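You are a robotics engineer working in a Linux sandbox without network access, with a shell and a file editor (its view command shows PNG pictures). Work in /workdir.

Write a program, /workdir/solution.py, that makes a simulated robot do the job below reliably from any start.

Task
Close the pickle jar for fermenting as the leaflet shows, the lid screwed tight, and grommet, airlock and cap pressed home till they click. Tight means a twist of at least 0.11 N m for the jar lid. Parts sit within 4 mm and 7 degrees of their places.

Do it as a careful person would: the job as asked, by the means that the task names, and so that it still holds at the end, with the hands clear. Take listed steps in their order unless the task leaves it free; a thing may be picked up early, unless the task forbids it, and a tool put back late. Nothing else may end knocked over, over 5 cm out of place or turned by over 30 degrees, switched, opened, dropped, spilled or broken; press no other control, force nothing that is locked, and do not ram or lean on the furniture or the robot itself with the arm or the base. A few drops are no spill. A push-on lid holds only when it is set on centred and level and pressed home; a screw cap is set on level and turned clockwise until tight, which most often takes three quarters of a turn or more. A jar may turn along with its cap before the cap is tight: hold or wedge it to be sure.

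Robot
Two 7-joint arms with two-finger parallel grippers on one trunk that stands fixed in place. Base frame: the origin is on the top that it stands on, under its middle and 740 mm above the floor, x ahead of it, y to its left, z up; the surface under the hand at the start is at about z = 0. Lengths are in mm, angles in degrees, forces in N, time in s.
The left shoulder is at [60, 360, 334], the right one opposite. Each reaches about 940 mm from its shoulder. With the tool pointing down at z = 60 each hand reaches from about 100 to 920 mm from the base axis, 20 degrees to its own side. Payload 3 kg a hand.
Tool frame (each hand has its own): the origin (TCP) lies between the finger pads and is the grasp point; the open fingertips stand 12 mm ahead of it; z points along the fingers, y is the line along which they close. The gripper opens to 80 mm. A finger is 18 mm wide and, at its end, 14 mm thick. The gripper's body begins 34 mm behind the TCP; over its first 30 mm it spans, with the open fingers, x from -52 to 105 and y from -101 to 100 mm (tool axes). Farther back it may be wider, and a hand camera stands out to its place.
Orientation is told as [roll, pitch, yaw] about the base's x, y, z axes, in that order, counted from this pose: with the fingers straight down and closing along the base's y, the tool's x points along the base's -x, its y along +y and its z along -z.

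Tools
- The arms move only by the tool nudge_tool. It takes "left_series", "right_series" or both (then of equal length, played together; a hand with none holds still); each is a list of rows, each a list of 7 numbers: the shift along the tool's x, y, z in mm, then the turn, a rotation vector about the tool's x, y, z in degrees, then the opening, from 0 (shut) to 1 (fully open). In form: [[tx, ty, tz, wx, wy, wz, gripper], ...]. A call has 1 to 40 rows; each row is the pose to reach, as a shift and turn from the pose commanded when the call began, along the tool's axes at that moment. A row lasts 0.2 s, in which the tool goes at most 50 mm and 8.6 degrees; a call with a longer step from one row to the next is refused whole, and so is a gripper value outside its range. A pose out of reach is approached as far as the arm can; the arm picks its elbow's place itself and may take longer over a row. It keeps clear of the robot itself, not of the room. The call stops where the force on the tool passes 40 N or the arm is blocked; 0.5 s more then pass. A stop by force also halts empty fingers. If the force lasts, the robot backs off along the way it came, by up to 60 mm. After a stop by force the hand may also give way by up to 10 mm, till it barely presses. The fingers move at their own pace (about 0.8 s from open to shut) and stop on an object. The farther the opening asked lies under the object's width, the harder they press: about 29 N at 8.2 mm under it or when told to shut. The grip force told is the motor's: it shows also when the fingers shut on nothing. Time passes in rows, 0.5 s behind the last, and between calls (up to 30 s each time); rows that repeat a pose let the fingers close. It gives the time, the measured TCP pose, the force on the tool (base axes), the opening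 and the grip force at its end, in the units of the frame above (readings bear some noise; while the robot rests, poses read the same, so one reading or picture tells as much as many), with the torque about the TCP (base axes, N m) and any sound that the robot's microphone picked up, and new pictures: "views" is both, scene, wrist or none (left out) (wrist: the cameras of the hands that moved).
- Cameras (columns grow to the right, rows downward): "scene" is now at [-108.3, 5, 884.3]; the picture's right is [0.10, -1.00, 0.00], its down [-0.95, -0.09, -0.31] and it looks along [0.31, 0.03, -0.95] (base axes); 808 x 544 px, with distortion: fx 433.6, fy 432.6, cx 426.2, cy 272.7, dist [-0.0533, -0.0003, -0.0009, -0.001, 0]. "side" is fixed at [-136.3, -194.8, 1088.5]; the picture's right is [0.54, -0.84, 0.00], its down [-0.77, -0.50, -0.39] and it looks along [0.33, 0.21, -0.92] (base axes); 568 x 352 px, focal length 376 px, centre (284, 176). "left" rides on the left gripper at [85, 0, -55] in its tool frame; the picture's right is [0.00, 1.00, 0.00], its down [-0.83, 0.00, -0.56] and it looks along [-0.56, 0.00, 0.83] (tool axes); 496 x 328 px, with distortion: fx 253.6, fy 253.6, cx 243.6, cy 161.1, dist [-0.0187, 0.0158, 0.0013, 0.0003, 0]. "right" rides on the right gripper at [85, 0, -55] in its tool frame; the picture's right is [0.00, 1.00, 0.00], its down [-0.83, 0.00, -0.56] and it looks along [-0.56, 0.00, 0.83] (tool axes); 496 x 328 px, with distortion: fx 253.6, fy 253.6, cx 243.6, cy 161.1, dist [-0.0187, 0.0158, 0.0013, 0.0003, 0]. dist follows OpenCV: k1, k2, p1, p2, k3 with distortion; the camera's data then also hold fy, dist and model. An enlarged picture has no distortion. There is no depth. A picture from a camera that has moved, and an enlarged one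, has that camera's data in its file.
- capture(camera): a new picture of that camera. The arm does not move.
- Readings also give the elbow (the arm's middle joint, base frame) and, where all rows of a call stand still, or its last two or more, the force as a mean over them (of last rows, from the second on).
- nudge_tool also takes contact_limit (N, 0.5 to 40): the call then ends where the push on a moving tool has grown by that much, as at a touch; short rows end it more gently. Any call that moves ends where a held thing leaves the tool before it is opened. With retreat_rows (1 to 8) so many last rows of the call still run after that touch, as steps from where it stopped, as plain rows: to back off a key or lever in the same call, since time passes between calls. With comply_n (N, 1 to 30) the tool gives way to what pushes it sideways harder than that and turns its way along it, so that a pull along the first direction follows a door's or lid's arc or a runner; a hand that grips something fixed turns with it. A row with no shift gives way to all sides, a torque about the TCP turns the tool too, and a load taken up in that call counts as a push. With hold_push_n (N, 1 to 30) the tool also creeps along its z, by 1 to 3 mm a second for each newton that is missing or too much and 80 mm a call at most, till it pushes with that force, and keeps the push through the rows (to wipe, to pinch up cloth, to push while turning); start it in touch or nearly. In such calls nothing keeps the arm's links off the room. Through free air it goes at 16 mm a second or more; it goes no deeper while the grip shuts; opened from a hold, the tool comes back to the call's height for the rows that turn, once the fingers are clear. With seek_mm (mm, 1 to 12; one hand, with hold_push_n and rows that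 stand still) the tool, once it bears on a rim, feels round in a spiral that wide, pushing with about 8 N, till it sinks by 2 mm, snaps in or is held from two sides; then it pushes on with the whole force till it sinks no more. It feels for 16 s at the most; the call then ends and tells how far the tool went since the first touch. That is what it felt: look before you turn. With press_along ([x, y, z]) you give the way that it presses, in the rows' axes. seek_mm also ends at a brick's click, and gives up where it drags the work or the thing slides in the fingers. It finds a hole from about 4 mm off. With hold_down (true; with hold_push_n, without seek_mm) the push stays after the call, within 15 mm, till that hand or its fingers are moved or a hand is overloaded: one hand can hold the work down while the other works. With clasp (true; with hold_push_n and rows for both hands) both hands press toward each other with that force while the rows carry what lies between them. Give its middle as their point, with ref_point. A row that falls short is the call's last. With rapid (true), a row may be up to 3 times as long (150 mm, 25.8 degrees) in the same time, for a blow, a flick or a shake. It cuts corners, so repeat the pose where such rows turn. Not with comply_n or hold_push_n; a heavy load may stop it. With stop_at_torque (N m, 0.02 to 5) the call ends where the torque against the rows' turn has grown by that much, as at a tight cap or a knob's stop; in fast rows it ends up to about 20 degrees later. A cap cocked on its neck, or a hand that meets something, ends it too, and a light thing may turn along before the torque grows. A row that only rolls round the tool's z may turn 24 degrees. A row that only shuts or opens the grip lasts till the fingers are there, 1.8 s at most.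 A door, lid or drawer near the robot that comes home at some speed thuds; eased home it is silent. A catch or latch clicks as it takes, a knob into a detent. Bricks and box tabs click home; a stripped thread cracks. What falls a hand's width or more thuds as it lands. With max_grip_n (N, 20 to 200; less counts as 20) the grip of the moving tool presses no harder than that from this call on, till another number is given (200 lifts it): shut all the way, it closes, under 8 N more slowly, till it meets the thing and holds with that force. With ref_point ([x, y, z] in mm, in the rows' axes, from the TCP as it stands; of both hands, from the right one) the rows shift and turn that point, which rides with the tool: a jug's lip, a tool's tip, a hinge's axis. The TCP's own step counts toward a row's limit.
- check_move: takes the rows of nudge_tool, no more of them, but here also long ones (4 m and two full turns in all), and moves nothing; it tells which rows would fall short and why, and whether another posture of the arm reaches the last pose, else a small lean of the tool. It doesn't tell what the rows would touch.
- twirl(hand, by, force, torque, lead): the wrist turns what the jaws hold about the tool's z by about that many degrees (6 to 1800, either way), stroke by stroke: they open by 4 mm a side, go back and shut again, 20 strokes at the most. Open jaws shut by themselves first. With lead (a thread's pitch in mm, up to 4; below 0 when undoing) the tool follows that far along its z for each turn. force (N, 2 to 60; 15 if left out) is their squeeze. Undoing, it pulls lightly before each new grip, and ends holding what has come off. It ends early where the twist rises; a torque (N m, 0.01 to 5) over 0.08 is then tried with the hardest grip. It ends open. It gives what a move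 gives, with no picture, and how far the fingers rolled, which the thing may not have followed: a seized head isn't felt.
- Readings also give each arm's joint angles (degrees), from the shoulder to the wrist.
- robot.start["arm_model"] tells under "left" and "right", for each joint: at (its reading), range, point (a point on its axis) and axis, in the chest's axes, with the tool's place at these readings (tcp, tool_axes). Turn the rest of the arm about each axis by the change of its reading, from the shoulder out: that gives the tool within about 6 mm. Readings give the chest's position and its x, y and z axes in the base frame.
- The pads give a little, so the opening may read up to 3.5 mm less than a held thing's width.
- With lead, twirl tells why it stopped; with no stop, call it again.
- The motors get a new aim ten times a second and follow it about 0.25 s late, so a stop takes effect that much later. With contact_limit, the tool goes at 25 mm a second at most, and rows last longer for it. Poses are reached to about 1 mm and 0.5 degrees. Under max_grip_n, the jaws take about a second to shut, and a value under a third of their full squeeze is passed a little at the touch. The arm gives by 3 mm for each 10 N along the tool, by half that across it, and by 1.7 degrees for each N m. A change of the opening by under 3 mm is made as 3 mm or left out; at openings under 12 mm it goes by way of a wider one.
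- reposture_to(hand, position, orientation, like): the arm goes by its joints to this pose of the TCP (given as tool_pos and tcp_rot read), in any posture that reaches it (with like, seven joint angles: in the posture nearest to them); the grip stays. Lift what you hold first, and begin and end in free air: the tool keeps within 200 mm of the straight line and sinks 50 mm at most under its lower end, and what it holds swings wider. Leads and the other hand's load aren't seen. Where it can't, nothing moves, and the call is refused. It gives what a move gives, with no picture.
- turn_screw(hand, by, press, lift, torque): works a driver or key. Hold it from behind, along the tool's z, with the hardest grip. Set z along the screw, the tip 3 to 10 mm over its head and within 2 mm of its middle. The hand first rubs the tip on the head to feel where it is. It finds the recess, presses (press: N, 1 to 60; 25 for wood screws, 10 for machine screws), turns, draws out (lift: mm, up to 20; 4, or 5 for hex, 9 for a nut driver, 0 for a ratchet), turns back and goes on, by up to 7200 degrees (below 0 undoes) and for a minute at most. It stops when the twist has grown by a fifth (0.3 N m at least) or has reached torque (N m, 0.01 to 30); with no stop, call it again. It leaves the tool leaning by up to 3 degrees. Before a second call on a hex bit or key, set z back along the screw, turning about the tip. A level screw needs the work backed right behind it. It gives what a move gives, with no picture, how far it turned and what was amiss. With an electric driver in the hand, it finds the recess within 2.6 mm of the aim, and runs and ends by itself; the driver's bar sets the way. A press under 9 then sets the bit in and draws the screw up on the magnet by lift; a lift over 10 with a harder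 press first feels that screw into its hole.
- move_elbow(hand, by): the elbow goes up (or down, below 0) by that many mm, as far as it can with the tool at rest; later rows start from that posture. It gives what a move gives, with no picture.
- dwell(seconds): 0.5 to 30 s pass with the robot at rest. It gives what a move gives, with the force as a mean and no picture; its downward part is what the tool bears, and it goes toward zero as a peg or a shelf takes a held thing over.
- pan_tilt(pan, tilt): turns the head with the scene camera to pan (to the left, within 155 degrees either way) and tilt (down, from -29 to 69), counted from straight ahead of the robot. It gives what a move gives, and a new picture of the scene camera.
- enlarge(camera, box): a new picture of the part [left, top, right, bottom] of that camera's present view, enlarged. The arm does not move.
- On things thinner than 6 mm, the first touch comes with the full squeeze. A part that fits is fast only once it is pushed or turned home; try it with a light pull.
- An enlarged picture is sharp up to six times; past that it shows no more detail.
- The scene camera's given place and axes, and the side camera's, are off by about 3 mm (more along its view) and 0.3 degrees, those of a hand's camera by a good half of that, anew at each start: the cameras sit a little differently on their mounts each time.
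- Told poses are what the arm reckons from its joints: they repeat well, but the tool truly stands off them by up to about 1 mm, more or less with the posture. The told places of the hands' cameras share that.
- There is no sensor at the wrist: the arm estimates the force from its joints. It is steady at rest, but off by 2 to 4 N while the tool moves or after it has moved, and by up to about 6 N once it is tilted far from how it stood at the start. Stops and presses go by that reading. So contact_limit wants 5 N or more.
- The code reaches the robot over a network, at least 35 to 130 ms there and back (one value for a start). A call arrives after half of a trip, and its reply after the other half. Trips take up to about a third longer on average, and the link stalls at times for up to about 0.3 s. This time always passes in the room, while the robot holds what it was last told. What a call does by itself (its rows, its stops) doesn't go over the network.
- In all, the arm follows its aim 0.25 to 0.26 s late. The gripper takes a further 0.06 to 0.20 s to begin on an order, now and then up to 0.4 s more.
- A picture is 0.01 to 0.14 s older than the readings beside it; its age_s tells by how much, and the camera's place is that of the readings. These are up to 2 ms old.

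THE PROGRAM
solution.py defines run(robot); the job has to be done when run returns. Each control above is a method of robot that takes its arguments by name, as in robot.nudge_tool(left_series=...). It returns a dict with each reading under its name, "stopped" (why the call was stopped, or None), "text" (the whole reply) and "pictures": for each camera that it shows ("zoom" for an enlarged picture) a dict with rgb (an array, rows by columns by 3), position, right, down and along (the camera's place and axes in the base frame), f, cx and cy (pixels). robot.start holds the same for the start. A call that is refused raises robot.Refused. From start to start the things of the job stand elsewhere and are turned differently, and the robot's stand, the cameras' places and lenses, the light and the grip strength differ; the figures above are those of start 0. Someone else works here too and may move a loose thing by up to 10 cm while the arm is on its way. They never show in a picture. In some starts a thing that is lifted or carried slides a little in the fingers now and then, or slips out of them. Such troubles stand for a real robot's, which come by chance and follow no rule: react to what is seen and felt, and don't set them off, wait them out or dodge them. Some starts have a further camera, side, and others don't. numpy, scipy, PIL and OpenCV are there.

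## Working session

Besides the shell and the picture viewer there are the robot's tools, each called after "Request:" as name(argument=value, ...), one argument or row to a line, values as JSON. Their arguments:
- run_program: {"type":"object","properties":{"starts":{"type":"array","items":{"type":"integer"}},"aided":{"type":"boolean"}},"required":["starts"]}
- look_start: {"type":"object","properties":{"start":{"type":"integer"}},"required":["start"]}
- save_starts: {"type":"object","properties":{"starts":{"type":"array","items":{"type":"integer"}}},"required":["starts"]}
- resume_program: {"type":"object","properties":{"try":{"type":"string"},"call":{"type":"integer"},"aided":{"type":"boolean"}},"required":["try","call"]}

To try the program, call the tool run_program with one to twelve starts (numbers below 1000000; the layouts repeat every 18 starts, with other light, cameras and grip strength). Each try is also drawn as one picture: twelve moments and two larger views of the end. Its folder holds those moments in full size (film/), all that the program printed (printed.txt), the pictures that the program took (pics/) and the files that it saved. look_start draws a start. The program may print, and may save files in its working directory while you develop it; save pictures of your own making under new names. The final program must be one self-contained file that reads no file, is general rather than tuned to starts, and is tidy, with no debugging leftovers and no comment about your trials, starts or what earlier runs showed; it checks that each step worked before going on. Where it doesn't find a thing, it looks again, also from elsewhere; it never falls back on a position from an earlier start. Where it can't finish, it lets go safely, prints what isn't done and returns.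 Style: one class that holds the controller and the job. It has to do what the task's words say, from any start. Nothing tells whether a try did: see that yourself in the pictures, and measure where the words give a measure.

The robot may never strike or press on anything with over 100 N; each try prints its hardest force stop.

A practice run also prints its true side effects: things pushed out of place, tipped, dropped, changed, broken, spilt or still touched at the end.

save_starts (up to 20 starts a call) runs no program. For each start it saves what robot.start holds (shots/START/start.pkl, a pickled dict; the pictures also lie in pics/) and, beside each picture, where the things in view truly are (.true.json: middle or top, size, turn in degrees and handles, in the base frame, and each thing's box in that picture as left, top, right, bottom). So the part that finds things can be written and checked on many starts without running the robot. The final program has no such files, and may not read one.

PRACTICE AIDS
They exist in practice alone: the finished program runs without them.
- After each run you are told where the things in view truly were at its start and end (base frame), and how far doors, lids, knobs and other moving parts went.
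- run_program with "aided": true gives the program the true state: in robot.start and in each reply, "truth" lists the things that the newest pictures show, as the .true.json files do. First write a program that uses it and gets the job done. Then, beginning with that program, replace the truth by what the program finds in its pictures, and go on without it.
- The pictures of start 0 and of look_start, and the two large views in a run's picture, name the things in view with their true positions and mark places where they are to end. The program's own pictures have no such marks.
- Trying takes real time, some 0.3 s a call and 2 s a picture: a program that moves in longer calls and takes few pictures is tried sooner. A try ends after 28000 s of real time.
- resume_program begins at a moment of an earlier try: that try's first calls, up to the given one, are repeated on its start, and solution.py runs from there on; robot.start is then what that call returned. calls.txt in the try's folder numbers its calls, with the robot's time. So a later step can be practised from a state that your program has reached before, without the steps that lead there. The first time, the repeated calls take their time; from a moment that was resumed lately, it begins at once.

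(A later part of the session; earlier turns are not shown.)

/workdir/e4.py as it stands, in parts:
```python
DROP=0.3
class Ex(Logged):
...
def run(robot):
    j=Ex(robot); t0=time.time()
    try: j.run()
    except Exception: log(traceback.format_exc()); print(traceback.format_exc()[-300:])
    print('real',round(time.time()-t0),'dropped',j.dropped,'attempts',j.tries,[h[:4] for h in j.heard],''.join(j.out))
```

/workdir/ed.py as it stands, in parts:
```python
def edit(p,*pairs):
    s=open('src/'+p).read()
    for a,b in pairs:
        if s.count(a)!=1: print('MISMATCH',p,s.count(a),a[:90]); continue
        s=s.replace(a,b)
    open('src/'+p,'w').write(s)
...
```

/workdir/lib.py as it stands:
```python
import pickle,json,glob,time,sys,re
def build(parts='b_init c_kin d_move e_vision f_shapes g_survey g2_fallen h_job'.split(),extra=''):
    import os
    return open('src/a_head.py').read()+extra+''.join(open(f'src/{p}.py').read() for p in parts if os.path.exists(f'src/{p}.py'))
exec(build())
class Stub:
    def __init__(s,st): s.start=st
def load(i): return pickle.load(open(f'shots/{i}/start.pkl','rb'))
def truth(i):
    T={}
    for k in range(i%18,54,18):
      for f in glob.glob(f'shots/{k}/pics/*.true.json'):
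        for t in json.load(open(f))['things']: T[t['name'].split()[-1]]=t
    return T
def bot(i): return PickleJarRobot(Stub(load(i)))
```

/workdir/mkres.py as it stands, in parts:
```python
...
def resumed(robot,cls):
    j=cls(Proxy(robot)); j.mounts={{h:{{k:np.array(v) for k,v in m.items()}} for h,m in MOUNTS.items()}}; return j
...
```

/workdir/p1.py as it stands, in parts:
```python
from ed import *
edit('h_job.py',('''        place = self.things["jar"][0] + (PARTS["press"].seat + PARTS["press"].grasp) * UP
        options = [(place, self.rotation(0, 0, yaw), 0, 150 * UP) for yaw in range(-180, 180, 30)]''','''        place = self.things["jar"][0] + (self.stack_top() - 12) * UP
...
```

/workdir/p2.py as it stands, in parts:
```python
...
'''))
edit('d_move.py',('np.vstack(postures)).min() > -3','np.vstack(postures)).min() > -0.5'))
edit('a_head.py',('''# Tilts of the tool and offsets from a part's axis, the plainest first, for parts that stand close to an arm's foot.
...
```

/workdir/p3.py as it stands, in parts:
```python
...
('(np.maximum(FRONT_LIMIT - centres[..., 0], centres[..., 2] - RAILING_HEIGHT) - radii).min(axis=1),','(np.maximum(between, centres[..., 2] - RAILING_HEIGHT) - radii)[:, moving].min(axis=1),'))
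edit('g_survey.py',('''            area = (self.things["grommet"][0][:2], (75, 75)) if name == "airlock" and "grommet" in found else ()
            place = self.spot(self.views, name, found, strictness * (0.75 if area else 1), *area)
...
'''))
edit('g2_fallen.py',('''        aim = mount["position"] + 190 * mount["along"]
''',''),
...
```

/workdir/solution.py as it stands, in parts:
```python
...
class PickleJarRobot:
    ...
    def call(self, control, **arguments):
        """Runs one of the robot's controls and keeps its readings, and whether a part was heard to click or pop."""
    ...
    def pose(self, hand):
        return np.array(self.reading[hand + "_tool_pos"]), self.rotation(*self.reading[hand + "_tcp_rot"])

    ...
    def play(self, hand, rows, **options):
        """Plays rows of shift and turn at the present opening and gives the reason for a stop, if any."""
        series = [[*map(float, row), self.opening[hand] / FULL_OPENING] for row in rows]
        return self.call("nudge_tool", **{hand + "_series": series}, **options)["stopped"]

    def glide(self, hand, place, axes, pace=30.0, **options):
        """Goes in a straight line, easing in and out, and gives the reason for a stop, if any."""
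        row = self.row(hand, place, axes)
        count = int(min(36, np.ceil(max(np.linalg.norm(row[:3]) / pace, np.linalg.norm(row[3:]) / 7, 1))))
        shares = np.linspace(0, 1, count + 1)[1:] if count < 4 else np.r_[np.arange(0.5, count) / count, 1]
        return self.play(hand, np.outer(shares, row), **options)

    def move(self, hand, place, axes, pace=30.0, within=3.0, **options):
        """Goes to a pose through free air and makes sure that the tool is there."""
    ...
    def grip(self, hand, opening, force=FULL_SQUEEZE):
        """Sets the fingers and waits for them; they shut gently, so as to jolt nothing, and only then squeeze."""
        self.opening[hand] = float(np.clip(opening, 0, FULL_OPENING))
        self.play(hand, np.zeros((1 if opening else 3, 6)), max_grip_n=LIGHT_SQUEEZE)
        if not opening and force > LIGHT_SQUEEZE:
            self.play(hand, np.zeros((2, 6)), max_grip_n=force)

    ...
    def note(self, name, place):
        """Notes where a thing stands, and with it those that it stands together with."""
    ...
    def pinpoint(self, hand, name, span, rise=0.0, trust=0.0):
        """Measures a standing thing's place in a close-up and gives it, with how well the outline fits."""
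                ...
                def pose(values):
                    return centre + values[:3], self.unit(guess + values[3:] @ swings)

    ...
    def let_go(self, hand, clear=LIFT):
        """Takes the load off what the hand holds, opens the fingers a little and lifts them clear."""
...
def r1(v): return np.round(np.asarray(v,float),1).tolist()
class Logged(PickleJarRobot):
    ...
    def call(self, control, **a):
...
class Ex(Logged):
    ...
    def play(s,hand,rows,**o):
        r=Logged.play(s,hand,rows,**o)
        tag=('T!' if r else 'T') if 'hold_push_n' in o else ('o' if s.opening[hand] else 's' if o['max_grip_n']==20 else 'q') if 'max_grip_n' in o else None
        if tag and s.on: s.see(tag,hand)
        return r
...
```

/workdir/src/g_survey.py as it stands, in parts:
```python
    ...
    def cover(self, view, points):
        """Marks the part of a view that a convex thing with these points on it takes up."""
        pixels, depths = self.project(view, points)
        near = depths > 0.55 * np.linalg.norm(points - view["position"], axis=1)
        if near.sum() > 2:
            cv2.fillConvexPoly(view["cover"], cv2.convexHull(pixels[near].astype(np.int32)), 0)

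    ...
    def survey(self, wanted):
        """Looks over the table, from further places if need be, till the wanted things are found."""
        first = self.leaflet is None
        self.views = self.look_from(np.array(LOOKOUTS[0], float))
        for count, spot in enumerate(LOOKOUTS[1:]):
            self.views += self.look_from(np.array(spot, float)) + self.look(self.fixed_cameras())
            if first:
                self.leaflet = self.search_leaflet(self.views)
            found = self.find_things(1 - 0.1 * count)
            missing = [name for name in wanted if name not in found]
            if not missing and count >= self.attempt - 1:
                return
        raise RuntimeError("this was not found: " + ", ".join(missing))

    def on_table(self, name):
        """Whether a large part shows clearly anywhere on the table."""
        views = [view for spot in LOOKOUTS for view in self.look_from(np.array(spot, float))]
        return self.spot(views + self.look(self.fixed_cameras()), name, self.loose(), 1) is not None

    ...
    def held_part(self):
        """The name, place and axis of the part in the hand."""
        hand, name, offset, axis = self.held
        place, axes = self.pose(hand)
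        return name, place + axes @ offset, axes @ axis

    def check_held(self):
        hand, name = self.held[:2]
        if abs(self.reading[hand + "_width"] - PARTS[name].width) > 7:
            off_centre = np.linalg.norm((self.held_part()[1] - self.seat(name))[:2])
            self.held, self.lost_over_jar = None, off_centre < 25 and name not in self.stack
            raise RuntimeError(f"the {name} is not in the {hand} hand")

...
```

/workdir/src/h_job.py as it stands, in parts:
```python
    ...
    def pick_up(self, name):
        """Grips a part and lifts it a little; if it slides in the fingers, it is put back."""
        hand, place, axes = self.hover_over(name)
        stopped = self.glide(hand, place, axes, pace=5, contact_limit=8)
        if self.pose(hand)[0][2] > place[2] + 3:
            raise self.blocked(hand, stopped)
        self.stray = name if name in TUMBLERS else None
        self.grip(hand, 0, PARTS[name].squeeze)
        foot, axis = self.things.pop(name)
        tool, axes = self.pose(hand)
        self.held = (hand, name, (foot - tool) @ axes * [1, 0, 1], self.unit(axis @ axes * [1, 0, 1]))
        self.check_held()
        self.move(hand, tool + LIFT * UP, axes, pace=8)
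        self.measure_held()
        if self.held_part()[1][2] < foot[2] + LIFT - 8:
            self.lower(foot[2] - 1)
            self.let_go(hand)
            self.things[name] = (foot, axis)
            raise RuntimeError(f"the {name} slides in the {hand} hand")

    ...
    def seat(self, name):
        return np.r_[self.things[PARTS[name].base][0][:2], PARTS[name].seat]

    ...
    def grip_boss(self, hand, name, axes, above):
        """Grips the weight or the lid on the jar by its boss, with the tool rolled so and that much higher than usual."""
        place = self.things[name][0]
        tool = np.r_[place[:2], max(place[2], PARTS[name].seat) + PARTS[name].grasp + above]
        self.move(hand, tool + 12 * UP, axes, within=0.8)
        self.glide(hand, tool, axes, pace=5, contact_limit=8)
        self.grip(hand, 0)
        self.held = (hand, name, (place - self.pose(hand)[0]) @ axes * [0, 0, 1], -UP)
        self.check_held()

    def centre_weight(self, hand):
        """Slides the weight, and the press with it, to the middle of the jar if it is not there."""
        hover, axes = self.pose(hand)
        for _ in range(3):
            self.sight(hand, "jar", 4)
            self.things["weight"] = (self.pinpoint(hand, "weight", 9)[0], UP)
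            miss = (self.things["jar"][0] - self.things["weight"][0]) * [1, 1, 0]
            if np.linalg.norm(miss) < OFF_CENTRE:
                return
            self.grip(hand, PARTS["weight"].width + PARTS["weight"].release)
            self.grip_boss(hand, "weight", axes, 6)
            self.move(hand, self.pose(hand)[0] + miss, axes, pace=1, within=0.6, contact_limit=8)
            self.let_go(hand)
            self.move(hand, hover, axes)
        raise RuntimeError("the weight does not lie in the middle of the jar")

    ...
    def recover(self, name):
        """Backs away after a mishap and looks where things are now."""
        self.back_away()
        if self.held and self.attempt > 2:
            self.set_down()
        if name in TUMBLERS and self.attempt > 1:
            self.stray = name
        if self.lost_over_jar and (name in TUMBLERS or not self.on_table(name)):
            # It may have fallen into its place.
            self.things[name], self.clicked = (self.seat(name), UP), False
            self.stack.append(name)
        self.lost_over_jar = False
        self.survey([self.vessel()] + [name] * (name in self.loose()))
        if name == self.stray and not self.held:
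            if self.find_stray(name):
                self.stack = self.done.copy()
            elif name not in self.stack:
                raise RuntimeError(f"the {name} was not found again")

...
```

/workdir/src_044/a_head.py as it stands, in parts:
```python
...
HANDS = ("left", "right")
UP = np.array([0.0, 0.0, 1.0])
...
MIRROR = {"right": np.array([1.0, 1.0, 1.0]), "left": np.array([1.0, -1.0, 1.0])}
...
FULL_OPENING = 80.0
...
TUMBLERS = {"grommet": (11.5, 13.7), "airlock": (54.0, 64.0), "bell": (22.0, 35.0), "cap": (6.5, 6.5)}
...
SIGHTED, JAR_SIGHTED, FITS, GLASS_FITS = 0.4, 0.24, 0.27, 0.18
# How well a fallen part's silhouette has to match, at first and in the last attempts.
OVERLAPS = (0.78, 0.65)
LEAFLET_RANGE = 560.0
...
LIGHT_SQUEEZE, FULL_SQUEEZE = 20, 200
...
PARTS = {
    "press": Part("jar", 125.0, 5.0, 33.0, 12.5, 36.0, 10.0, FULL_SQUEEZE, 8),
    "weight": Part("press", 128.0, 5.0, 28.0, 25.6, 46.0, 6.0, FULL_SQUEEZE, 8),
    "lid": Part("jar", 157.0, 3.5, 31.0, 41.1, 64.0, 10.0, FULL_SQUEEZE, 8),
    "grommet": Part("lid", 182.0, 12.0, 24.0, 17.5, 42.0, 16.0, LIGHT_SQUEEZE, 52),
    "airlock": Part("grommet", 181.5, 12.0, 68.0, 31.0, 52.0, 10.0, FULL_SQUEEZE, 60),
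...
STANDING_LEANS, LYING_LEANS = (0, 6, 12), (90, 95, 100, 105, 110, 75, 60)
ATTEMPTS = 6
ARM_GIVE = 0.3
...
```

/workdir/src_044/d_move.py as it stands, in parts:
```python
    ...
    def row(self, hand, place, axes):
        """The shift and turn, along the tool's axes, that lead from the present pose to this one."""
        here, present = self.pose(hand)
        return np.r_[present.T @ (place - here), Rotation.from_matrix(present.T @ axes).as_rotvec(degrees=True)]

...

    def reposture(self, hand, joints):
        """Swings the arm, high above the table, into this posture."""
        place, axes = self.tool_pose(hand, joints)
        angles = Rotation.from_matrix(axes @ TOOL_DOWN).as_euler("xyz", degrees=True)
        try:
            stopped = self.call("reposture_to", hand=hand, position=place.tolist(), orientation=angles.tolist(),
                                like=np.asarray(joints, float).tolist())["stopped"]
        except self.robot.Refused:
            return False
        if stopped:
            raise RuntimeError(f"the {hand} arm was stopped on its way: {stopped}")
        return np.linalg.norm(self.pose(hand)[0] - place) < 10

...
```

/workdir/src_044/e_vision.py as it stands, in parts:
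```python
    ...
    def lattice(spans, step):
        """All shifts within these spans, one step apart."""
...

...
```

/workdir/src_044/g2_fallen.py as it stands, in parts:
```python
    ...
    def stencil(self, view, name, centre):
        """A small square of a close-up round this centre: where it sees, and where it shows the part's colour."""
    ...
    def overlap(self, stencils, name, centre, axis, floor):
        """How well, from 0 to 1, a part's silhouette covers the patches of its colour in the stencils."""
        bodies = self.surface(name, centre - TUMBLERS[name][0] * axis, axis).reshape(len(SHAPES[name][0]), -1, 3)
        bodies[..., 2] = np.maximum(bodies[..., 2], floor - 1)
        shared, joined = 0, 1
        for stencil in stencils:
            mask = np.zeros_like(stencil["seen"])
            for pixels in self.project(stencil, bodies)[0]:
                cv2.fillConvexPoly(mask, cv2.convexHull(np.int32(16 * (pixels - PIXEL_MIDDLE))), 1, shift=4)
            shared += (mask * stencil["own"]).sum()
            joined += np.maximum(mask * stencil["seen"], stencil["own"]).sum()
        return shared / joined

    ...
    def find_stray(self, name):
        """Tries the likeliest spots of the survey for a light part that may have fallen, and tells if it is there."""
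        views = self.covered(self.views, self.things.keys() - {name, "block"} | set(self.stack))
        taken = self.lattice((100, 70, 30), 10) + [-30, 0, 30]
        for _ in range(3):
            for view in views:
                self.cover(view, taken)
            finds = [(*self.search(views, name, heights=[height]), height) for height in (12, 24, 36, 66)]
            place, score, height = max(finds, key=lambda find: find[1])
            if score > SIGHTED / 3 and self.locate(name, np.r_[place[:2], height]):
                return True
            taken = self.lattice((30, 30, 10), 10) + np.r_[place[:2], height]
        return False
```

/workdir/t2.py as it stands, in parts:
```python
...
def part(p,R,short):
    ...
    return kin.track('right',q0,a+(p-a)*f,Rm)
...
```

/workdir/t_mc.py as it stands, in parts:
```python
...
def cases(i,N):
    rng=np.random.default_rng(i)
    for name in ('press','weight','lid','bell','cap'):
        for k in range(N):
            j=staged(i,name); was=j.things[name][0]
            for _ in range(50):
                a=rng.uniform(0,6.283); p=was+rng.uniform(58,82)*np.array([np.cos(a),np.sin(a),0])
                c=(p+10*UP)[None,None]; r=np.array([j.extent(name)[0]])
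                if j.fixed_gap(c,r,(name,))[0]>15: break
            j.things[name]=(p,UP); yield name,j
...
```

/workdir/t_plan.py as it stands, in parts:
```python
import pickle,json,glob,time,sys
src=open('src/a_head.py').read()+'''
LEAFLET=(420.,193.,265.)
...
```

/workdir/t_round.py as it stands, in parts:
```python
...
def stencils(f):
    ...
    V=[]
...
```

```bash
cd /workdir; grep -A60 "DROPPED airlock" runs/046_start87/log.txt | grep -v "repos\|plan\|search [jwplcb]" | cut -c1-160 | head -24; grep "==\|!!\|LOCATE" runs/046_start87/log.txt | tail -32 | cut -c1-130 | head -20
```

```text
   DROPPED airlock
 499.9 nudge l [149.6, -20.7, 271.9] [0.0, -0.2, -120.2] F [0.5, 0.0, 1.9] Mz 0.14 w 35.7 0.0  {'max_grip_n': 20} 
 501.5 dwell r [383.3, -477.8, 763.1] [-0.1, -0.1, -19.8] F [1.4, 0.1, -0.1] Mz 0.11 w 41.8 0.1  {'seconds': 1} 
 502.7 nudge l [149.6, -20.7, 271.9] [0.0, -0.2, -120.2] F [0.4, 0.3, 1.6] Mz 0.12 w 78.7 0.1  {'max_grip_n': 20} 
!! insert RuntimeError('the airlock is not in the left hand')
!! mount RuntimeError('the airlock is not in the left hand')
== recover airlock
 503.7 nudge l [149.8, -21.4, 323.4] [0.0, -0.2, -120.2] F [1.9, -0.2, 0.3] Mz 0.03 w 78.7 0.1   
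 504.7 nudge l [149.1, -20.9, 400.7] [0.2, 0.1, -119.7] F [1.6, -0.8, -1.9] Mz -0.02 w 78.7 0.0   
== survey
   search airlock 4 [55.0, -442.5, 8.0] 0.39 err [-94.0, -421.5, -175.0] tilt 0
   search airlock 4 [65.0, -277.5, 8.0] 0.38 err [-84.0, -256.5, -175.0] tilt 0
   search airlock 4 [632.5, -172.5, 8.0] 0.28 err [483.5, -151.5, -175.0] tilt 0
   search airlock 4 [85.0, -280.0, 8.0] 0.30 err [-64.0, -259.0, -175.0] tilt 0
 537.5 nudge r [54.5, -602.7, 400.0] [0.2, -18.2, 90.1] F [-0.4, -1.1, 0.0] Mz 0.04 w 79.8 0.1  {'max_grip_n': 20} 
 539.8 nudge r [55.3, -603.6, 184.0] [0.0, -17.8, 90.2] F [0.1, -1.6, 0.0] Mz -0.03 w 79.8 0.1   
   LOCATE airlock False [55.0, -442.5, 12.0] [149.0, -21.0, 224.0] 0
   search airlock 4 [627.5, -470.0, 8.0] 0.37 err [478.5, -449.0, -175.0] tilt 0
   search airlock 4 [65.0, -277.5, 8.0] 0.38 err [-84.0, -256.5, -175.0] tilt 0
   search airlock 4 [632.5, -172.5, 8.0] 0.28 err [483.5, -151.5, -175.0] tilt 0
   search airlock 4 [85.0, -280.0, 8.0] 0.30 err [-64.0, -259.0, -175.0] tilt 0
 547.0 nudge r [54.5, -602.7, 400.2] [-0.3, -17.9, 89.7] F [0.6, -0.6, -1.3] Mz 0.06 w 79.8 0.1   
 555.6 nudge l [225.7, -277.8, 400.4] [0.2, -17.9, -179.8] F [1.2, -0.1, -0.3] Mz 0.11 w 78.7 0.0  {'max_grip_n': 20} 
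 557.8 nudge l [225.2, -277.5, 195.2] [0.0, -18.1, 179.7] F [1.1, 0.7, 1.4] Mz 0.24 w 78.7 0.1   
!! pick_up RuntimeError('no hand can reach the airlock')
!! mount RuntimeError('no hand can reach the airlock')
== recover airlock
== survey
   LOCATE airlock True [65.0, -280.0, 24.0] tilt 70 err [-47.7, -297.7, -192.3] tilt 0
== mount airlock
== pick_up airlock
!! pick_up RuntimeError('no hand can reach the airlock')
!! mount RuntimeError('no hand can reach the airlock')
== recover airlock
== survey
   LOCATE airlock False [57.5, -440.0, 12.0] [149.0, -21.0, 224.0] 0
   LOCATE airlock False [627.5, -472.5, 12.0] [149.0, -21.0, 224.0] 0
   LOCATE airlock True [65.0, -280.0, 24.0] tilt 83 err [-38.4, -308.0, -190.4] tilt 0
== mount airlock
== pick_up airlock
!! pick_up RuntimeError('no hand can reach the airlock')
!! mount RuntimeError('no hand can reach the airlock')
== recover airlock
== survey
```

```bash
cd /workdir && for r in 81 85 88 82 86; do echo "-- $r"; awk '/== screw_lid/,/== inspect/' runs/046_start$r/log.txt | grep -B3 "SEE s" | grep -v "^--" | sed "s/nudge //; s/('jar', //; s/('press', //; s/('lid.*//" | cut -c1-118 | sed 's/{.*//'; done
```

```text
-- 81
 761.8 r [195.7, 6.0, 207.0] [-0.1, 0.5, -150.0] F [-0.5, 0.5, 0.5] Mz 0.1 w 50.5 0.0   
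 763.0 r [195.8, 6.7, 193.9] [-0.6, 0.2, -150.0] F [-0.2, -0.3, 0.5] Mz 0.19 w 50.5 0.2  
 764.8 r [196.0, 6.3, 193.8] [-0.6, 0.2, -150.0] F [0.2, -0.6, 0.3] Mz 0.18 w 40.7 18.9  
   SEE s [195.0, 5.0, 85.0], -62.0) [194.0, 8.0, 145.0], 78.0) 
 798.4 r [196.1, 5.6, 202.9] [0.3, 0.3, -150.0] F [-0.3, -0.6, 0.1] Mz 0.35 w 50.5 0.0   
 799.6 r [195.3, 6.4, 191.4] [-0.2, 0.1, -150.0] F [-1.4, -0.8, 0.8] Mz 0.21 w 50.5 0.0  
 801.4 r [195.4, 6.0, 191.4] [-0.2, 0.1, -150.0] F [-1.1, -1.0, 0.8] Mz 0.25 w 41.0 19.2  
   SEE s [195.0, 5.0, 85.0], -62.0) [194.0, 8.0, 145.0], 78.0) 
-- 85
 390.5 r [194.1, 16.1, 205.6] [-0.3, 0.1, -90.0] F [-0.8, -1.9, 2.0] Mz -0.01 w 50.6 0.1   
 391.7 r [192.8, 16.4, 193.5] [0.2, 0.1, -90.0] F [-2.4, -1.2, 2.1] Mz -0.01 w 50.6 0.0  
 393.4 r [193.8, 16.3, 193.4] [0.1, 0.2, -90.1] F [-0.2, -1.3, 1.1] Mz 0.04 w 41.5 19.3  
   SEE s [194.0, 16.0, 85.0], -104.0) [192.0, 15.0, 145.0], -49.0) 
 428.0 r [194.1, 15.5, 202.5] [-0.2, 0.1, -90.2] F [-1.5, -1.1, 0.6] Mz -0.06 w 51.4 0.1   
 429.1 r [193.5, 15.8, 190.4] [-0.1, 0.1, -89.6] F [-0.9, -1.7, 0.0] Mz -0.01 w 51.4 0.0  
 430.9 r [193.8, 15.9, 190.4] [-0.1, 0.2, -89.6] F [-0.9, -1.9, 0.0] Mz -0.09 w 41.4 18.6  
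   SEE s [194.0, 16.0, 85.0], -104.0) [192.0, 15.0, 145.0], -49.0) 
-- 88
 227.1 r [156.4, 10.7, 206.0] [-0.1, 0.0, -90.3] F [-0.1, -1.2, 2.3] Mz 0.07 w 50.7 0.0   
 228.3 r [157.0, 12.0, 195.1] [0.0, 0.1, -90.2] F [-1.4, -0.7, 1.0] Mz 0.08 w 50.7 0.0  
 230.1 r [156.8, 12.1, 195.1] [0.0, 0.1, -90.1] F [-0.5, -0.5, 0.6] Mz 0.03 w 41.5 17.0  
   SEE s [157.0, 10.0, 85.0], -79.0) [157.0, 11.0, 145.0], -93.0) 
 270.1 r [157.2, 11.4, 203.1] [0.2, -0.2, -90.3] F [-0.7, -1.5, 1.6] Mz -0.04 w 51.0 0.1   
 271.3 r [156.1, 11.3, 191.2] [0.2, -0.3, -90.2] F [-0.7, 0.3, 1.7] Mz 0.0 w 51.0 0.0  
 273.3 r [156.9, 11.2, 191.3] [-0.3, -0.3, -89.8] F [0.3, 0.2, 2.2] Mz 0.0 w 41.5 16.8  
   SEE s [157.0, 10.0, 85.0], -79.0) [155.0, 11.0, 145.0], -93.0) 
-- 82
 296.5 r [148.5, -8.1, 206.2] [-0.1, 0.2, -90.2] F [-0.4, -0.4, 1.7] Mz -0.28 w 50.5 0.1   
 297.7 r [147.8, -8.1, 193.6] [-0.5, 0.5, -89.7] F [-1.1, -0.4, -0.7] Mz -0.22 w 50.5 0.1  
 299.6 r [148.3, -8.1, 193.5] [-0.5, 0.5, -89.7] F [-1.6, -0.4, -0.7] Mz -0.27 w 41.4 20.2  
   SEE s [148.0, -10.0, 85.0], -89.0) [148.0, -9.0, 145.0], -94.0) 
 337.2 r [148.1, -7.9, 202.8] [-0.2, 0.7, -90.1] F [-0.3, -1.1, -0.3] Mz -0.17 w 51.2 0.0   
 338.4 r [147.9, -7.7, 190.6] [0.0, 0.0, -90.1] F [-0.4, 0.1, 1.1] Mz -0.16 w 51.2 0.0  
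 340.6 r [148.2, -7.7, 190.6] [-0.1, 0.0, -90.1] F [-0.3, 0.1, 1.0] Mz -0.17 w 41.2 20.4  
   SEE s [148.0, -10.0, 85.0], -89.0) [148.0, -9.0, 145.0], -94.0) 
-- 86
 478.1 l [161.7, 31.9, 206.0] [0.1, 0.2, 30.1] F [0.2, 0.2, 1.4] Mz 0.12 w 50.5 0.1   
 479.3 l [162.1, 32.4, 193.1] [-0.4, 0.1, 30.1] F [0.0, -0.1, 2.0] Mz -0.02 w 50.5 0.0  
 481.2 l [161.9, 32.7, 193.0] [-0.2, -0.4, 30.2] F [0.9, -0.8, 1.2] Mz 0.03 w 41.4 17.9  
   SEE s [162.0, 33.0, 85.0], -85.0) [162.0, 33.0, 145.0], -104.0) 
 521.3 l [162.3, 32.8, 202.1] [0.0, 0.0, 30.4] F [0.0, 1.0, 1.3] Mz 0.25 w 50.9 0.0   
 522.5 l [161.7, 32.3, 190.3] [0.0, 0.0, 30.4] F [0.7, 0.4, 1.2] Mz 0.2 w 50.9 0.0  
 524.4 l [161.5, 32.6, 190.3] [0.0, 0.0, 29.9] F [0.2, -0.3, 1.5] Mz 0.06 w 41.4 17.9  
   SEE s [162.0, 33.0, 85.0], -85.0) [162.0, 33.0, 145.0], -104.0) 
```

```bash
cd /workdir && grep "SIL\|LOCATE" runs/046_start87/log.txt | cut -c1-130; grep -h "SIL.*airlock" runs/0[234]*/log.txt | awk '{print $NF}' | sort -n | tr '\n' ' '; ls runs/046_start87/round*; cat t_round.py | head -30
```

```text
   LOCATE airlock False [55.0, -442.5, 12.0] [149.0, -21.0, 224.0] 0
   SIL094 airlock 2 views [115.0, -307.5, 41.5] [106.2, -307.7, 47.3] tilt 161 q 0.80
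   LOCATE airlock True [65.0, -277.5, 24.0] tilt 180 err [-42.8, -286.7, -163.7] tilt 0
   SIL104 airlock 2 views [112.5, -305.0, 41.5] [101.3, -306.5, 36.3] tilt 70 q 0.89
   LOCATE airlock True [65.0, -280.0, 24.0] tilt 70 err [-47.7, -297.7, -192.3] tilt 0
   LOCATE airlock False [57.5, -440.0, 12.0] [149.0, -21.0, 224.0] 0
   SIL120 airlock 3 views [660.0, -522.5, 62.0] [657.9, -512.0, 82.0] tilt 12 q 0.24
   LOCATE airlock False [627.5, -472.5, 12.0] [149.0, -21.0, 224.0] 0
   SIL123 airlock 2 views [115.0, -307.5, 41.5] [107.9, -316.4, 35.1] tilt 83 q 0.85
   LOCATE airlock True [65.0, -280.0, 24.0] tilt 83 err [-38.4, -308.0, -190.4] tilt 0
   SIL139 airlock 2 views [115.0, -307.5, 41.5] [100.6, -310.7, 42.3] tilt 91 q 0.82
   LOCATE airlock True [65.0, -280.0, 24.0] tilt 91 err [-49.2, -302.7, -181.4] tilt 0
   SIL159 airlock 3 views [112.5, -317.5, 44.0] [112.5, -317.5, 44.0] tilt 73 q 0.00
   LOCATE airlock False [62.5, -280.0, 24.0] [149.0, -21.0, 224.0] 0
   LOCATE airlock False [55.0, -440.0, 12.0] [149.0, -21.0, 224.0] 0
   LOCATE airlock False [602.5, 617.5, 12.0] [149.0, -21.0, 224.0] 0
0.00 0.00 0.00 0.00 0.00 0.00 0.00 0.00 0.00 0.00 0.20 0.21 0.24 0.53 0.61 0.63 0.80 0.82 0.83 0.85 0.85 0.87 0.88 0.89 0.89 0.89 0.89 0.90 0.90 0.90 0.90 0.90 0.90 0.91 0.91 0.91 0.91 0.91 0.91 0.91 0.91 0.91 runs/046_start87/round091_airlock.pkl
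runs/046_start87/round094_airlock.pkl
runs/046_start87/round104_airlock.pkl
runs/046_start87/round116_airlock.pkl
runs/046_start87/round120_airlock.pkl
runs/046_start87/round123_airlock.pkl
runs/046_start87/round139_airlock.pkl
runs/046_start87/round159_airlock.pkl
runs/046_start87/round161_airlock.pkl
runs/046_start87/round162_airlock.pkl
from lib import *
import cv2
def stencils(f):
    d=pickle.load(open(f,'rb')); i=int(re.search(r'start(\d+)',f).group(1)); j=bot(i%18)
    V=[]
    for v in d['views']:
        r,g,b=np.moveaxis(np.log(v['rgb'].astype(np.float32)+6),-1,0)
        V.append(dict(v,colour=np.dstack([r-g,b-g,g])-v['wood']))
    j.things=d['things']; j.leaflet=d['leaflet']; j.look_round=lambda *a:V
    return j,d,V
if __name__=='__main__':
    rows=[]
    for f in sys.argv[1:]:
        j,d,V=stencils(f); n=d['name']; c=np.array(d['truth'][n]['centre'],float); row=[]; c=c if np.linalg.norm((c-d['spot'])[:2])<45 else j.densest(V,n,d['spot'])
        for v in V:
            s=j.stencil(v,n,c); mid,depth=j.project(v,c); gain=s['f']/v['f']
            px=mid+(np.dstack(np.mgrid[-64:64,-64:64][::-1])+.5)/gain
            row+=[j.sample(v['rgb'],px),np.uint8(np.dstack([s['own']*255,s['own']*255,s['seen']*90]))]
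        row+=[row[0]*0]*(8-len(row)); rows.append(np.hstack(row))
    cv2.imwrite('v/a.png',cv2.resize(np.vstack(rows),None,fx=1.4,fy=1.4)[...,::-1])
```

```bash
cd /workdir && python3 - <<'E'
import pickle,numpy as np,cv2
from t_round import *
rows=[]
for f in ['runs/046_start87/round094_airlock.pkl','runs/046_start87/round104_airlock.pkl']:
    j,d,V=stencils(f); row=[]
    for v in V:
        im=v['rgb'].copy(); m=v['cover']<9000; im[m]=(im[m]*0.6+[90,0,0]).astype(np.uint8)
        row.append(cv2.resize(im,(330,260)))
    row+=[row[0]*0]*(3-len(row)); rows.append(np.hstack(row[:3]))
cv2.imwrite('v/a.png',np.vstack(rows)[...,::-1])
E
```

```text
(no output)
```

View /workdir/v/a.png

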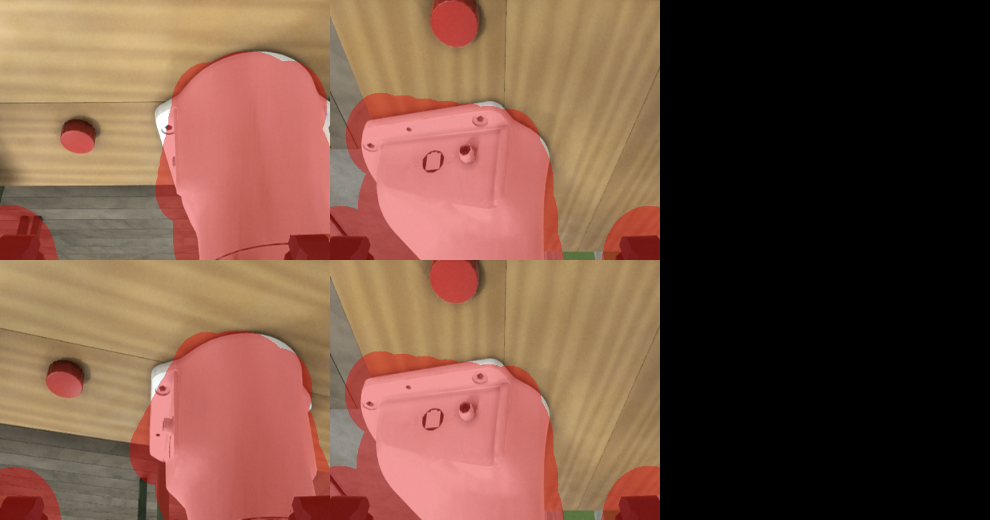

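```bash
cd /workdir && cat t_loc2.py | head -20; export OMP_NUM_THREADS=1; (timeout 560 python3 t_loc2.py /tmp/before.txt > /tmp/before.out 2>&1; tail -3 /tmp/before.out; wc -l /tmp/before.txt)
```

```text
from t_round import *
from multiprocessing import Pool
def one(f):
    j,d,V=stencils(f); n=d['name']; t=d['truth'][n]; c=np.array(t['centre'])
    fs=j.fit_silhouette; Q=[0]
    def g(*a): o=fs(*a); Q[0]=o[2]; return o
    j.fit_silhouette=g
    ok=j.locate(n,d['spot']); near=np.linalg.norm((c-d['spot'])[:2])<45
    if not near: return '%s %s FAR %s q%.2f'%(f[5:16],n,ok,Q[0])
    if not ok: return '%s %s true %d MISSED q%.2f'%(f[5:16],n,t['tilt'],Q[0])
    a=j.angle(j.things[n][1],UP); e=np.linalg.norm(j.things[n][0]+j.things[n][1]*j.extent(n)[1]/2-c)
    return '%s %s true %d got %.0f e%.1f q%.2f %s'%(f[5:16],n,t['tilt'],a,e,Q[0],'BAD' if abs(a-t['tilt'])>12 or e>4 else '')
if __name__=='__main__':
    R=Pool(4).map(one,sorted(glob.glob('runs/*/round*.pkl')),1); open(sys.argv[1],'w').write('\n'.join(R)+'\n')
137 /tmp/before.txt
```

```bash
cd /workdir && cat > /tmp/e.py <<'E'
from ed import *
edit('g2_fallen.py',('''            joined += np.maximum(mask * stencil["seen"], stencil["own"]).sum()''','''            joined += np.maximum(mask * np.maximum(stencil["seen"], UNSEEN), stencil["own"]).sum()'''),
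('''        taken = self.lattice((100, 70, 30), 10) + [-30, 0, 30]
        for _ in range(3):
            for view in views:
                self.cover(view, taken)
''','''        taken = [self.lattice((70, 90, 10), 10) + self.shoulder * MIRROR[hand] * [1, 1, 0] for hand in HANDS]
        taken.append(self.lattice((100, 70, 30), 10) + [-30, 0, 30])
        for _ in range(3):
            for view, points in product(views, taken):
                self.cover(view, points)
'''),('''            taken = self.lattice((30, 30, 10), 10) + np.r_[place[:2], height]''','''            taken = [self.lattice((30, 30, 10), 10) + np.r_[place[:2], height]]'''))
edit('a_head.py',('''# How well a fallen part's silhouette has to match, at first and in the last attempts.
OVERLAPS = (0.78, 0.65)''','''# How well a fallen part's silhouette has to match, at first and in the last attempts, and what counts of its hidden part.
OVERLAPS, UNSEEN = (0.77, 0.65), 0.06'''))
edit('h_job.py',('''        if self.lost_over_jar and (name in TUMBLERS or not self.on_table(name)):''','''        if name == self.lost_over_jar and name not in self.stack and (name in TUMBLERS or not self.on_table(name)):'''),
('''        self.lost_over_jar = False
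''',''),
('''        self.stray = name if name in TUMBLERS else None
''','''        self.stray, self.lost_over_jar = name if name in TUMBLERS else None, None
'''))
edit('g_survey.py',('''            off_centre = np.linalg.norm((self.held_part()[1] - self.seat(name))[:2])
            self.held, self.lost_over_jar = None, off_centre < 25 and name not in self.stack
''','''            if np.linalg.norm((self.held_part()[1] - self.seat(name))[:2]) < 25:
                self.lost_over_jar = name
            self.held = None
'''))
edit('b_init.py',('lost_over_jar = False','lost_over_jar = None'))
E
python3 - < /tmp/e.py; export OMP_NUM_THREADS=1; timeout 560 python3 t_loc2.py /tmp/after.txt; paste -d'|' /tmp/before.txt /tmp/after.txt | awk -F'|' '{a=$1;b=$2; sub(/e[0-9.]+ q.*/,"",a); sub(/e[0-9.]+ q.*/,"",b); if ($0 ~ /BAD|MISSED|True/ ) print}' | cut -c1-150 | head -40
```

```text
021_start58 bell true 0 MISSED q0.00|021_start58 bell true 0 MISSED q0.00
021_start58 bell true 0 MISSED q0.00|021_start58 bell true 0 MISSED q0.00
021_start58 bell true 0 MISSED q0.00|021_start58 bell true 0 MISSED q0.00
021_start58 bell true 0 MISSED q0.00|021_start58 bell true 0 MISSED q0.00
021_start59 airlock true 90 MISSED q0.00|021_start59 airlock true 90 MISSED q0.00
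021_start59 airlock true 90 MISSED q0.00|021_start59 airlock true 90 MISSED q0.00
021_start59 airlock true 90 MISSED q0.00|021_start59 airlock true 90 MISSED q0.00
021_start59 airlock true 90 MISSED q0.00|021_start59 airlock true 90 MISSED q0.00
022_start22 airlock true 90 MISSED q0.00|022_start22 airlock true 90 MISSED q0.00
022_start22 airlock true 90 MISSED q0.00|022_start22 airlock true 90 MISSED q0.00
022_start22 airlock true 90 MISSED q0.00|022_start22 airlock true 90 MISSED q0.00
022_start22 airlock true 90 MISSED q0.00|022_start22 airlock true 90 MISSED q0.00
046_start87 airlock FAR True q0.80|046_start87 airlock FAR False q0.27
046_start87 airlock FAR True q0.89|046_start87 airlock FAR False q0.24
046_start87 airlock FAR True q0.85|046_start87 airlock FAR False q0.23
046_start87 airlock FAR True q0.82|046_start87 airlock FAR False q0.29
```

```bash
cd /workdir && for f in before after; do grep " got " /tmp/$f.txt | sed 's/.* q//' | sort -n | head -12 | tr '\n' ' '; echo; grep FAR /tmp/$f.txt | sed 's/.* q//' | sort -rn | head -8 | tr '\n' ' '; echo; done; grep -n " 22[5-8]\.[0-9] s" runs/046_start88/calls.txt; grep -B7 -m1 " 227.1 nudge" runs/046_start88/log.txt | cut -c1-150; grep -c DROPPED runs/046_start88/log.txt; grep -m3 -n "!!\|DROPPED" runs/046_start88/log.txt
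```

```text
0.83  0.87  0.88  0.89  0.90  0.90  0.90  0.90  0.91  0.91  0.91  0.91  
0.89 0.85 0.82 0.80 0.76 0.76 0.63 0.61 
0.83  0.87  0.88  0.89  0.90  0.90  0.90  0.90  0.90  0.90  0.90  0.90  
0.76 0.76 0.60 0.59 0.52 0.29 0.27 0.24 
129:129 225.8 s nudge_tool
130:130 225.9 s enlarge
131:131 227.1 s nudge_tool
132:132 228.3 s nudge_tool
 213.1 nudge r [156.1, 10.8, 192.9] [0.3, -0.6, -29.9] F [-1.4, 0.5, 1.1] Mz -0.06 w 50.7 0.1  {'max_grip_n': 20} 
   SEE o ('jar', [157.0, 10.0, 85.0], -79.0) ('press', [157.0, 11.0, 145.0], -93.0) ('lid', [157.0, 10.0, 178.0], 123.0)
 214.5 nudge r [155.7, 8.5, 216.8] [-0.4, -0.5, -29.9] F [0.8, -0.4, 1.3] Mz 0.01 w 50.7 0.1   
 215.3 nudge r [155.6, 11.0, 219.1] [0.3, -0.6, -29.9] F [-1.4, -0.5, 0.9] Mz -0.08 w 50.7 0.0   
 220.5 nudge r [156.2, 11.2, 218.3] [0.0, 0.1, 120.2] F [-0.9, -0.4, 2.1] Mz 0.07 w 50.7 0.0   
 225.8 nudge r [156.1, 11.0, 218.0] [-0.5, -0.5, -90.1] F [-1.0, 0.2, 0.9] Mz 0.07 w 50.7 0.1   
   FIT042 lid [156.7, 11.3, 161.6] moved [-0.5, 0.6, 0.3] lean 0.0 q 0.56 err [-0.3, 1.3, 0.6] tilt 0
 227.1 nudge r [156.4, 10.7, 206.0] [-0.1, 0.0, -90.3] F [-0.1, -1.2, 2.3] Mz 0.07 w 50.7 0.0   
1
360:   DROPPED cap
364:!! insert RuntimeError('the cap is not in the left hand')
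365:!! mount RuntimeError('the cap is not in the left hand')
```

```bash
cd /workdir && sed -i 's/OVERLAPS, UNSEEN = (0.77, 0.65)/OVERLAPS, UNSEEN = (0.79, 0.65)/' src/a_head.py && cat > x9.py <<'E'
class Ex(Logged):
    def see(s,h='right'):
        T={t['name'].split()[-1]:t for t in s.robot.capture(camera=h).get('truth',[])}
        return '%d,%d'%tuple(np.subtract(T['press']['centre'],T['jar']['centre'])[:2]) if 'press' in T and 'jar' in T else '?'
def run(robot):
    j=resumed(robot,Ex); h='right'; j.opening[h]=50.7; c=[156.7,11.3]
    j.things={'jar':(np.r_[c,0],UP),'press':(np.r_[c,125],UP),'weight':(np.r_[c,128],UP),'lid':(np.r_[c,161.5],UP)}
    j.stack=['press','weight','lid']
    axes=j.pose(h)[1]; y=axes[:,1]*[1,1,0]; print('y',r1(y),j.pose(h)[0],j.see())
    for m in ('now','stage','comply','steps'):
        out=[]
        for sign in (1,1,-1,-1,-1,1):
            j.note('lid',j.pinpoint(h,'lid',5,rise=4)[0]); c=j.things['lid'][0]
            tool=np.r_[c[:2],c[2]+32.5]+sign*1.1*y
            j.move(h,tool+12*UP,axes,within=0.8); j.glide(h,tool,axes,pace=5,contact_limit=8)
            a=j.pose(h)[0]
            if m=='stage': j.grip(h,42.6)
            if m=='steps':
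                j.call('nudge_tool',**{h+'_series':[[0,0,0,0,0,0,w/80] for w in np.linspace(50,38,20)]},max_grip_n=20)
            if m=='comply':
                j.opening[h]=0.; j.play(h,np.zeros((8,6)),max_grip_n=20,comply_n=1)
            j.grip(h,0); b=j.pose(h)[0]; F=np.array(j.reading[h+'_force'])
            j.held=(h,'lid',np.array([0,0,31.6]),-UP); j.let_go(h)
            out.append('[%.1f>%.1f %s]'%((a-c)@y,(b-c)@y,j.see()))
        print(m,*out)
E
python3 mkres.py 046_start88 x9.py && python3 -c "import ast;ast.parse(open('solution.py').read())"
```

```text
(no output)
```

Request:
resume_program(
  try="046_start88",
  call=129,
  aided=true,
)

```text
start 88: the program ran to its end; ended at 465 s after 220 calls; force stops 0; side effects: none; picture: runs/047_start88/film.png
truly, at the start (base frame, mm): pickle jar middle [157.0, 11.0, 85.0], turned -79.0 degrees; pickle press middle [193.0, 223.0, 20.0], turned -92.0 degrees; stoneware weight middle [84.0, -154.0, 15.0], turned -75.0 degrees; airlock bell middle [250.0, 321.0, 22.0], turned -67.0 degrees; jar lid middle [44.0, 195.0, 17.0], turned -97.0 degrees; rubber grommet middle [189.0, -163.0, 29.0], turned -96.0 degrees; airlock middle [182.0, -224.0, 49.0], turned -96.0 degrees; dust cap middle [201.0, -308.0, 7.0], turned -52.0 degrees; leaflet middle [402.0, 399.0, 133.0], turned -83.0 degrees
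truly, at the end (base frame, mm): pickle jar middle [157.0, 10.0, 85.0], turned -80.0 degrees; pickle press middle [158.0, 12.0, 145.0], turned -94.0 degrees; stoneware weight middle [158.0, 12.0, 142.0], turned -46.0 degrees; airlock bell middle [250.0, 321.0, 22.0], turned -67.0 degrees; jar lid middle [157.0, 10.0, 178.0], turned 122.0 degrees; rubber grommet middle [189.0, -163.0, 29.0], turned -96.0 degrees; airlock middle [182.0, -224.0, 49.0], turned -96.0 degrees; dust cap middle [201.0, -308.0, 7.0], turned -52.0 degrees; parts block middle [186.0, -195.0, 14.0], turned -96.0 degrees
y [1.0, -0.0, -0.0] [156.  11. 218.] 0,1
now [0.2>0.1 0,1] [1.2>0.5 2,1] [-0.5>-0.1 0,1] [-1.2>-0.0 -3,1] [-1.1>-0.8 -6,1] [0.8>0.5 -4,1]
stage [1.3>0.5 -2,1] [1.2>0.5 1,1] [-1.1>-0.5 1,1] [-0.5>-0.2 1,1] [-1.3>-0.3 1,1] [1.1>0.5 1,1]
comply [1.1>0.1 3,1] [1.0>0.2 5,1] [-0.9>0.1 3,2] [-0.6>0.1 0,2] [-0.5>0.4 -2,2] [1.1>0.1 1,2]
steps [0.7>0.1 1,2] [1.1>0.6 1,2] [-1.3>-0.4 1,2] [-0.7>-0.3 1,2] [-1.4>-0.8 2,2] [1.4>0.9 1,2]
```

```bash
cd /workdir && cat > /tmp/e.py <<'E'
from ed import *
edit('d_move.py',('''    def reposture(self''','''    def pinch(self, hand, name):
        """Grips a part on the jar, so slowly that a finger which touches first gives the jar no jolt."""
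        width = PARTS[name].width
        openings = np.linspace(min(self.opening[hand], width + 9), width - 3, 20) / FULL_OPENING
        self.call("nudge_tool", **{hand + "_series": np.outer(openings, np.eye(7)[6]).tolist()}, max_grip_n=LIGHT_SQUEEZE)
        self.grip(hand, 0, PARTS[name].squeeze)

    def reposture(self'''))
edit('h_job.py',('''        self.glide(hand, tool, axes, pace=5, contact_limit=8)
        self.grip(hand, 0)
''','''        self.glide(hand, tool, axes, pace=5, contact_limit=8)
        self.pinch(hand, name)
'''),('''within=0.6, contact_limit=8)
        self.grip(hand, 0, PARTS[name].squeeze)
        place = self.pose(hand)[0]
''','''within=0.6, contact_limit=8)
        self.pinch(hand, name)
        place = self.pose(hand)[0]
'''))
E
python3 - < /tmp/e.py
for r in 81 83 89; do echo "-- $r"; grep "!!" runs/046_start$r/log.txt | grep -v "!! mount" | cut -c1-110; done; grep -h "heard" runs/046_start80/log.txt | sed 's/.*heard/heard/' | cut -c1-80
```

```text
-- 81
!! pick_up RuntimeError('the right hand does not get where it should (stopped in row 5 (right hand): the held 
!! insert RuntimeError('the left hand does not get where it should (stopped in row 2 (left hand): the held thi
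!! set_down RuntimeError('the left hand does not get where it should (stopped in row 2 (left hand): the held t
!! insert RuntimeError('the left hand does not get where it should (stopped in row 2 (left hand): the held thi
!! pick_up RuntimeError('the right hand does not get where it should (stopped in row 5 (right hand): the held 
!! insert RuntimeError('the airlock is not in the right hand')
!! insert RuntimeError('the cap is not in the left hand')
-- 83
!! insert RuntimeError('the bell is not in the right hand')
!! insert RuntimeError('the left hand does not get where it should (stopped in row 9 (left hand): the held thi
-- 89
!! pick_up RuntimeError('the left hand does not get where it should (stopped in row 5 (left hand): the held th
heard: snap']
heard: snap']
heard: snap, pop']
heard: snap']
```

```bash
cd /workdir && awk '/== mount weight/,/== mount lid/' runs/046_start81/log.txt | grep -v "search\|REFUSED\|plan" | sed "s/nudge //; s/{'.*}//" | cut -c1-135 | sed -n '1,200p' | grep -B5 -A1 "!! [is]" | grep -v "!! mount" | head -44
```

```text
 275.4 l [100.4, -140.6, 28.2] [-0.1, -0.1, -160.0] F [0.5, -1.9, -0.5] Mz 0.02 w 25.1 47.9   
 277.0 l [100.9, -140.6, 54.3] [-0.1, -0.1, -160.0] F [1.6, -1.8, -2.4] Mz -0.15 w 25.1 47.6   
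   FIT041 weight [100.5, -140.7, 25.9] moved [-0.2, -0.1, -0.2] lean 0.4 q 0.54 err [-0.4, 0.3, -0.6] tilt 0
== insert weight
 283.9 l [99.2, -139.7, 97.7] [-0.3, 0.2, -160.0] F [1.8, -1.2, -0.6] Mz -0.14 w 0.0 0.1 [36, 25, 46, 135, -35, 32, -50]  [': the held 
!! insert RuntimeError('the left hand does not get where it should (stopped in row 2 (left hand): the held thing left the tool; the com
--
 336.0 l [101.1, -142.1, 29.8] [0.0, 15.4, 9.8] F [-0.2, -0.2, -0.9] Mz 0.0 w 25.5 46.6   
 337.6 l [100.4, -142.0, 56.0] [0.0, 15.4, 9.8] F [-0.1, -1.2, -2.8] Mz -0.16 w 25.5 47.4   
   FIT050 weight [99.5, -142.2, 25.9] moved [-0.2, -0.0, -0.3] lean 0.5 q 0.55 err [-0.4, -0.1, -0.6] tilt 0
== set_down
 368.9 l [112.4, -138.2, 99.6] [-0.1, 14.7, 10.2] F [0.6, -0.7, -0.7] Mz -0.16 w 0.0 38.0 [90, 17, -8, 136, 34, 31, 63]  [': the held t
!! set_down RuntimeError('the left hand does not get where it should (stopped in row 2 (left hand): the held thing left the tool; the c
--
 421.3 l [112.4, -139.6, 27.7] [0.1, -0.1, -110.0] F [-0.1, -2.0, -1.1] Mz -0.24 w 25.5 48.1   
 422.9 l [112.7, -139.7, 53.4] [0.1, -0.1, -110.0] F [-0.3, -0.9, -0.3] Mz -0.23 w 25.1 47.2   
   FIT062 weight [112.7, -139.7, 25.6] moved [-0.0, -0.0, -0.1] lean 0.4 q 0.55 err [-0.3, -0.8, 0.1] tilt 0
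== insert weight
 429.6 l [116.0, -139.3, 98.1] [-0.2, -0.3, -110.1] F [-0.7, -0.9, 0.2] Mz -0.17 w 0.0 37.9 [52, 20, 29, 136, -20, 28, -13]  [': the he
!! insert RuntimeError('the left hand does not get where it should (stopped in row 2 (left hand): the held thing left the tool; the com
```

```bash
cd /workdir && cat > /tmp/e.py <<'E'
from ed import *
edit('a_head.py',('ATTEMPTS = 6','ATTEMPTS = 8'))
edit('g_survey.py',('''            if not missing and count >= self.attempt - 1:''','''            if not missing and count >= min(self.attempt - 1, 3):'''))
E
python3 - < /tmp/e.py; sed -i 's/^DROP=0.3/DROP=0.0/; s/\[h\[:4\] for h in j.heard\]/len(j.heard)/' e4.py; sh mk.sh e4.py && python3 -c "import ast;ast.parse(open('solution.py').read())"; python3 - <<'E'
import lib,re
s=lib.build()
names=set(re.findall(r'\b[A-Z][A-Z_]{2,}\b',s))
print([n for n in names if len(re.findall(r'\b%s\b'%n,s))<2])
print([n for n in re.findall(r'def (\w+)',s) if len(re.findall(r'\.%s\b'%n,s))<1])
print([(i,len(l)) for i,l in enumerate(s.split('\n')) if len(l)>120][:40])
E
```

```text
['BORDER_CONSTANT', 'INTER_LINEAR']
['__init__', 'rate', 'rate', 'run']
[(101, 122), (435, 122), (473, 123), (481, 121), (798, 124), (937, 123), (971, 122), (994, 121), (1131, 121), (1133, 124), (1207, 123), (1256, 122), (1261, 122), (1266, 121), (1373, 122), (1389, 122), (1606, 121)]
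```

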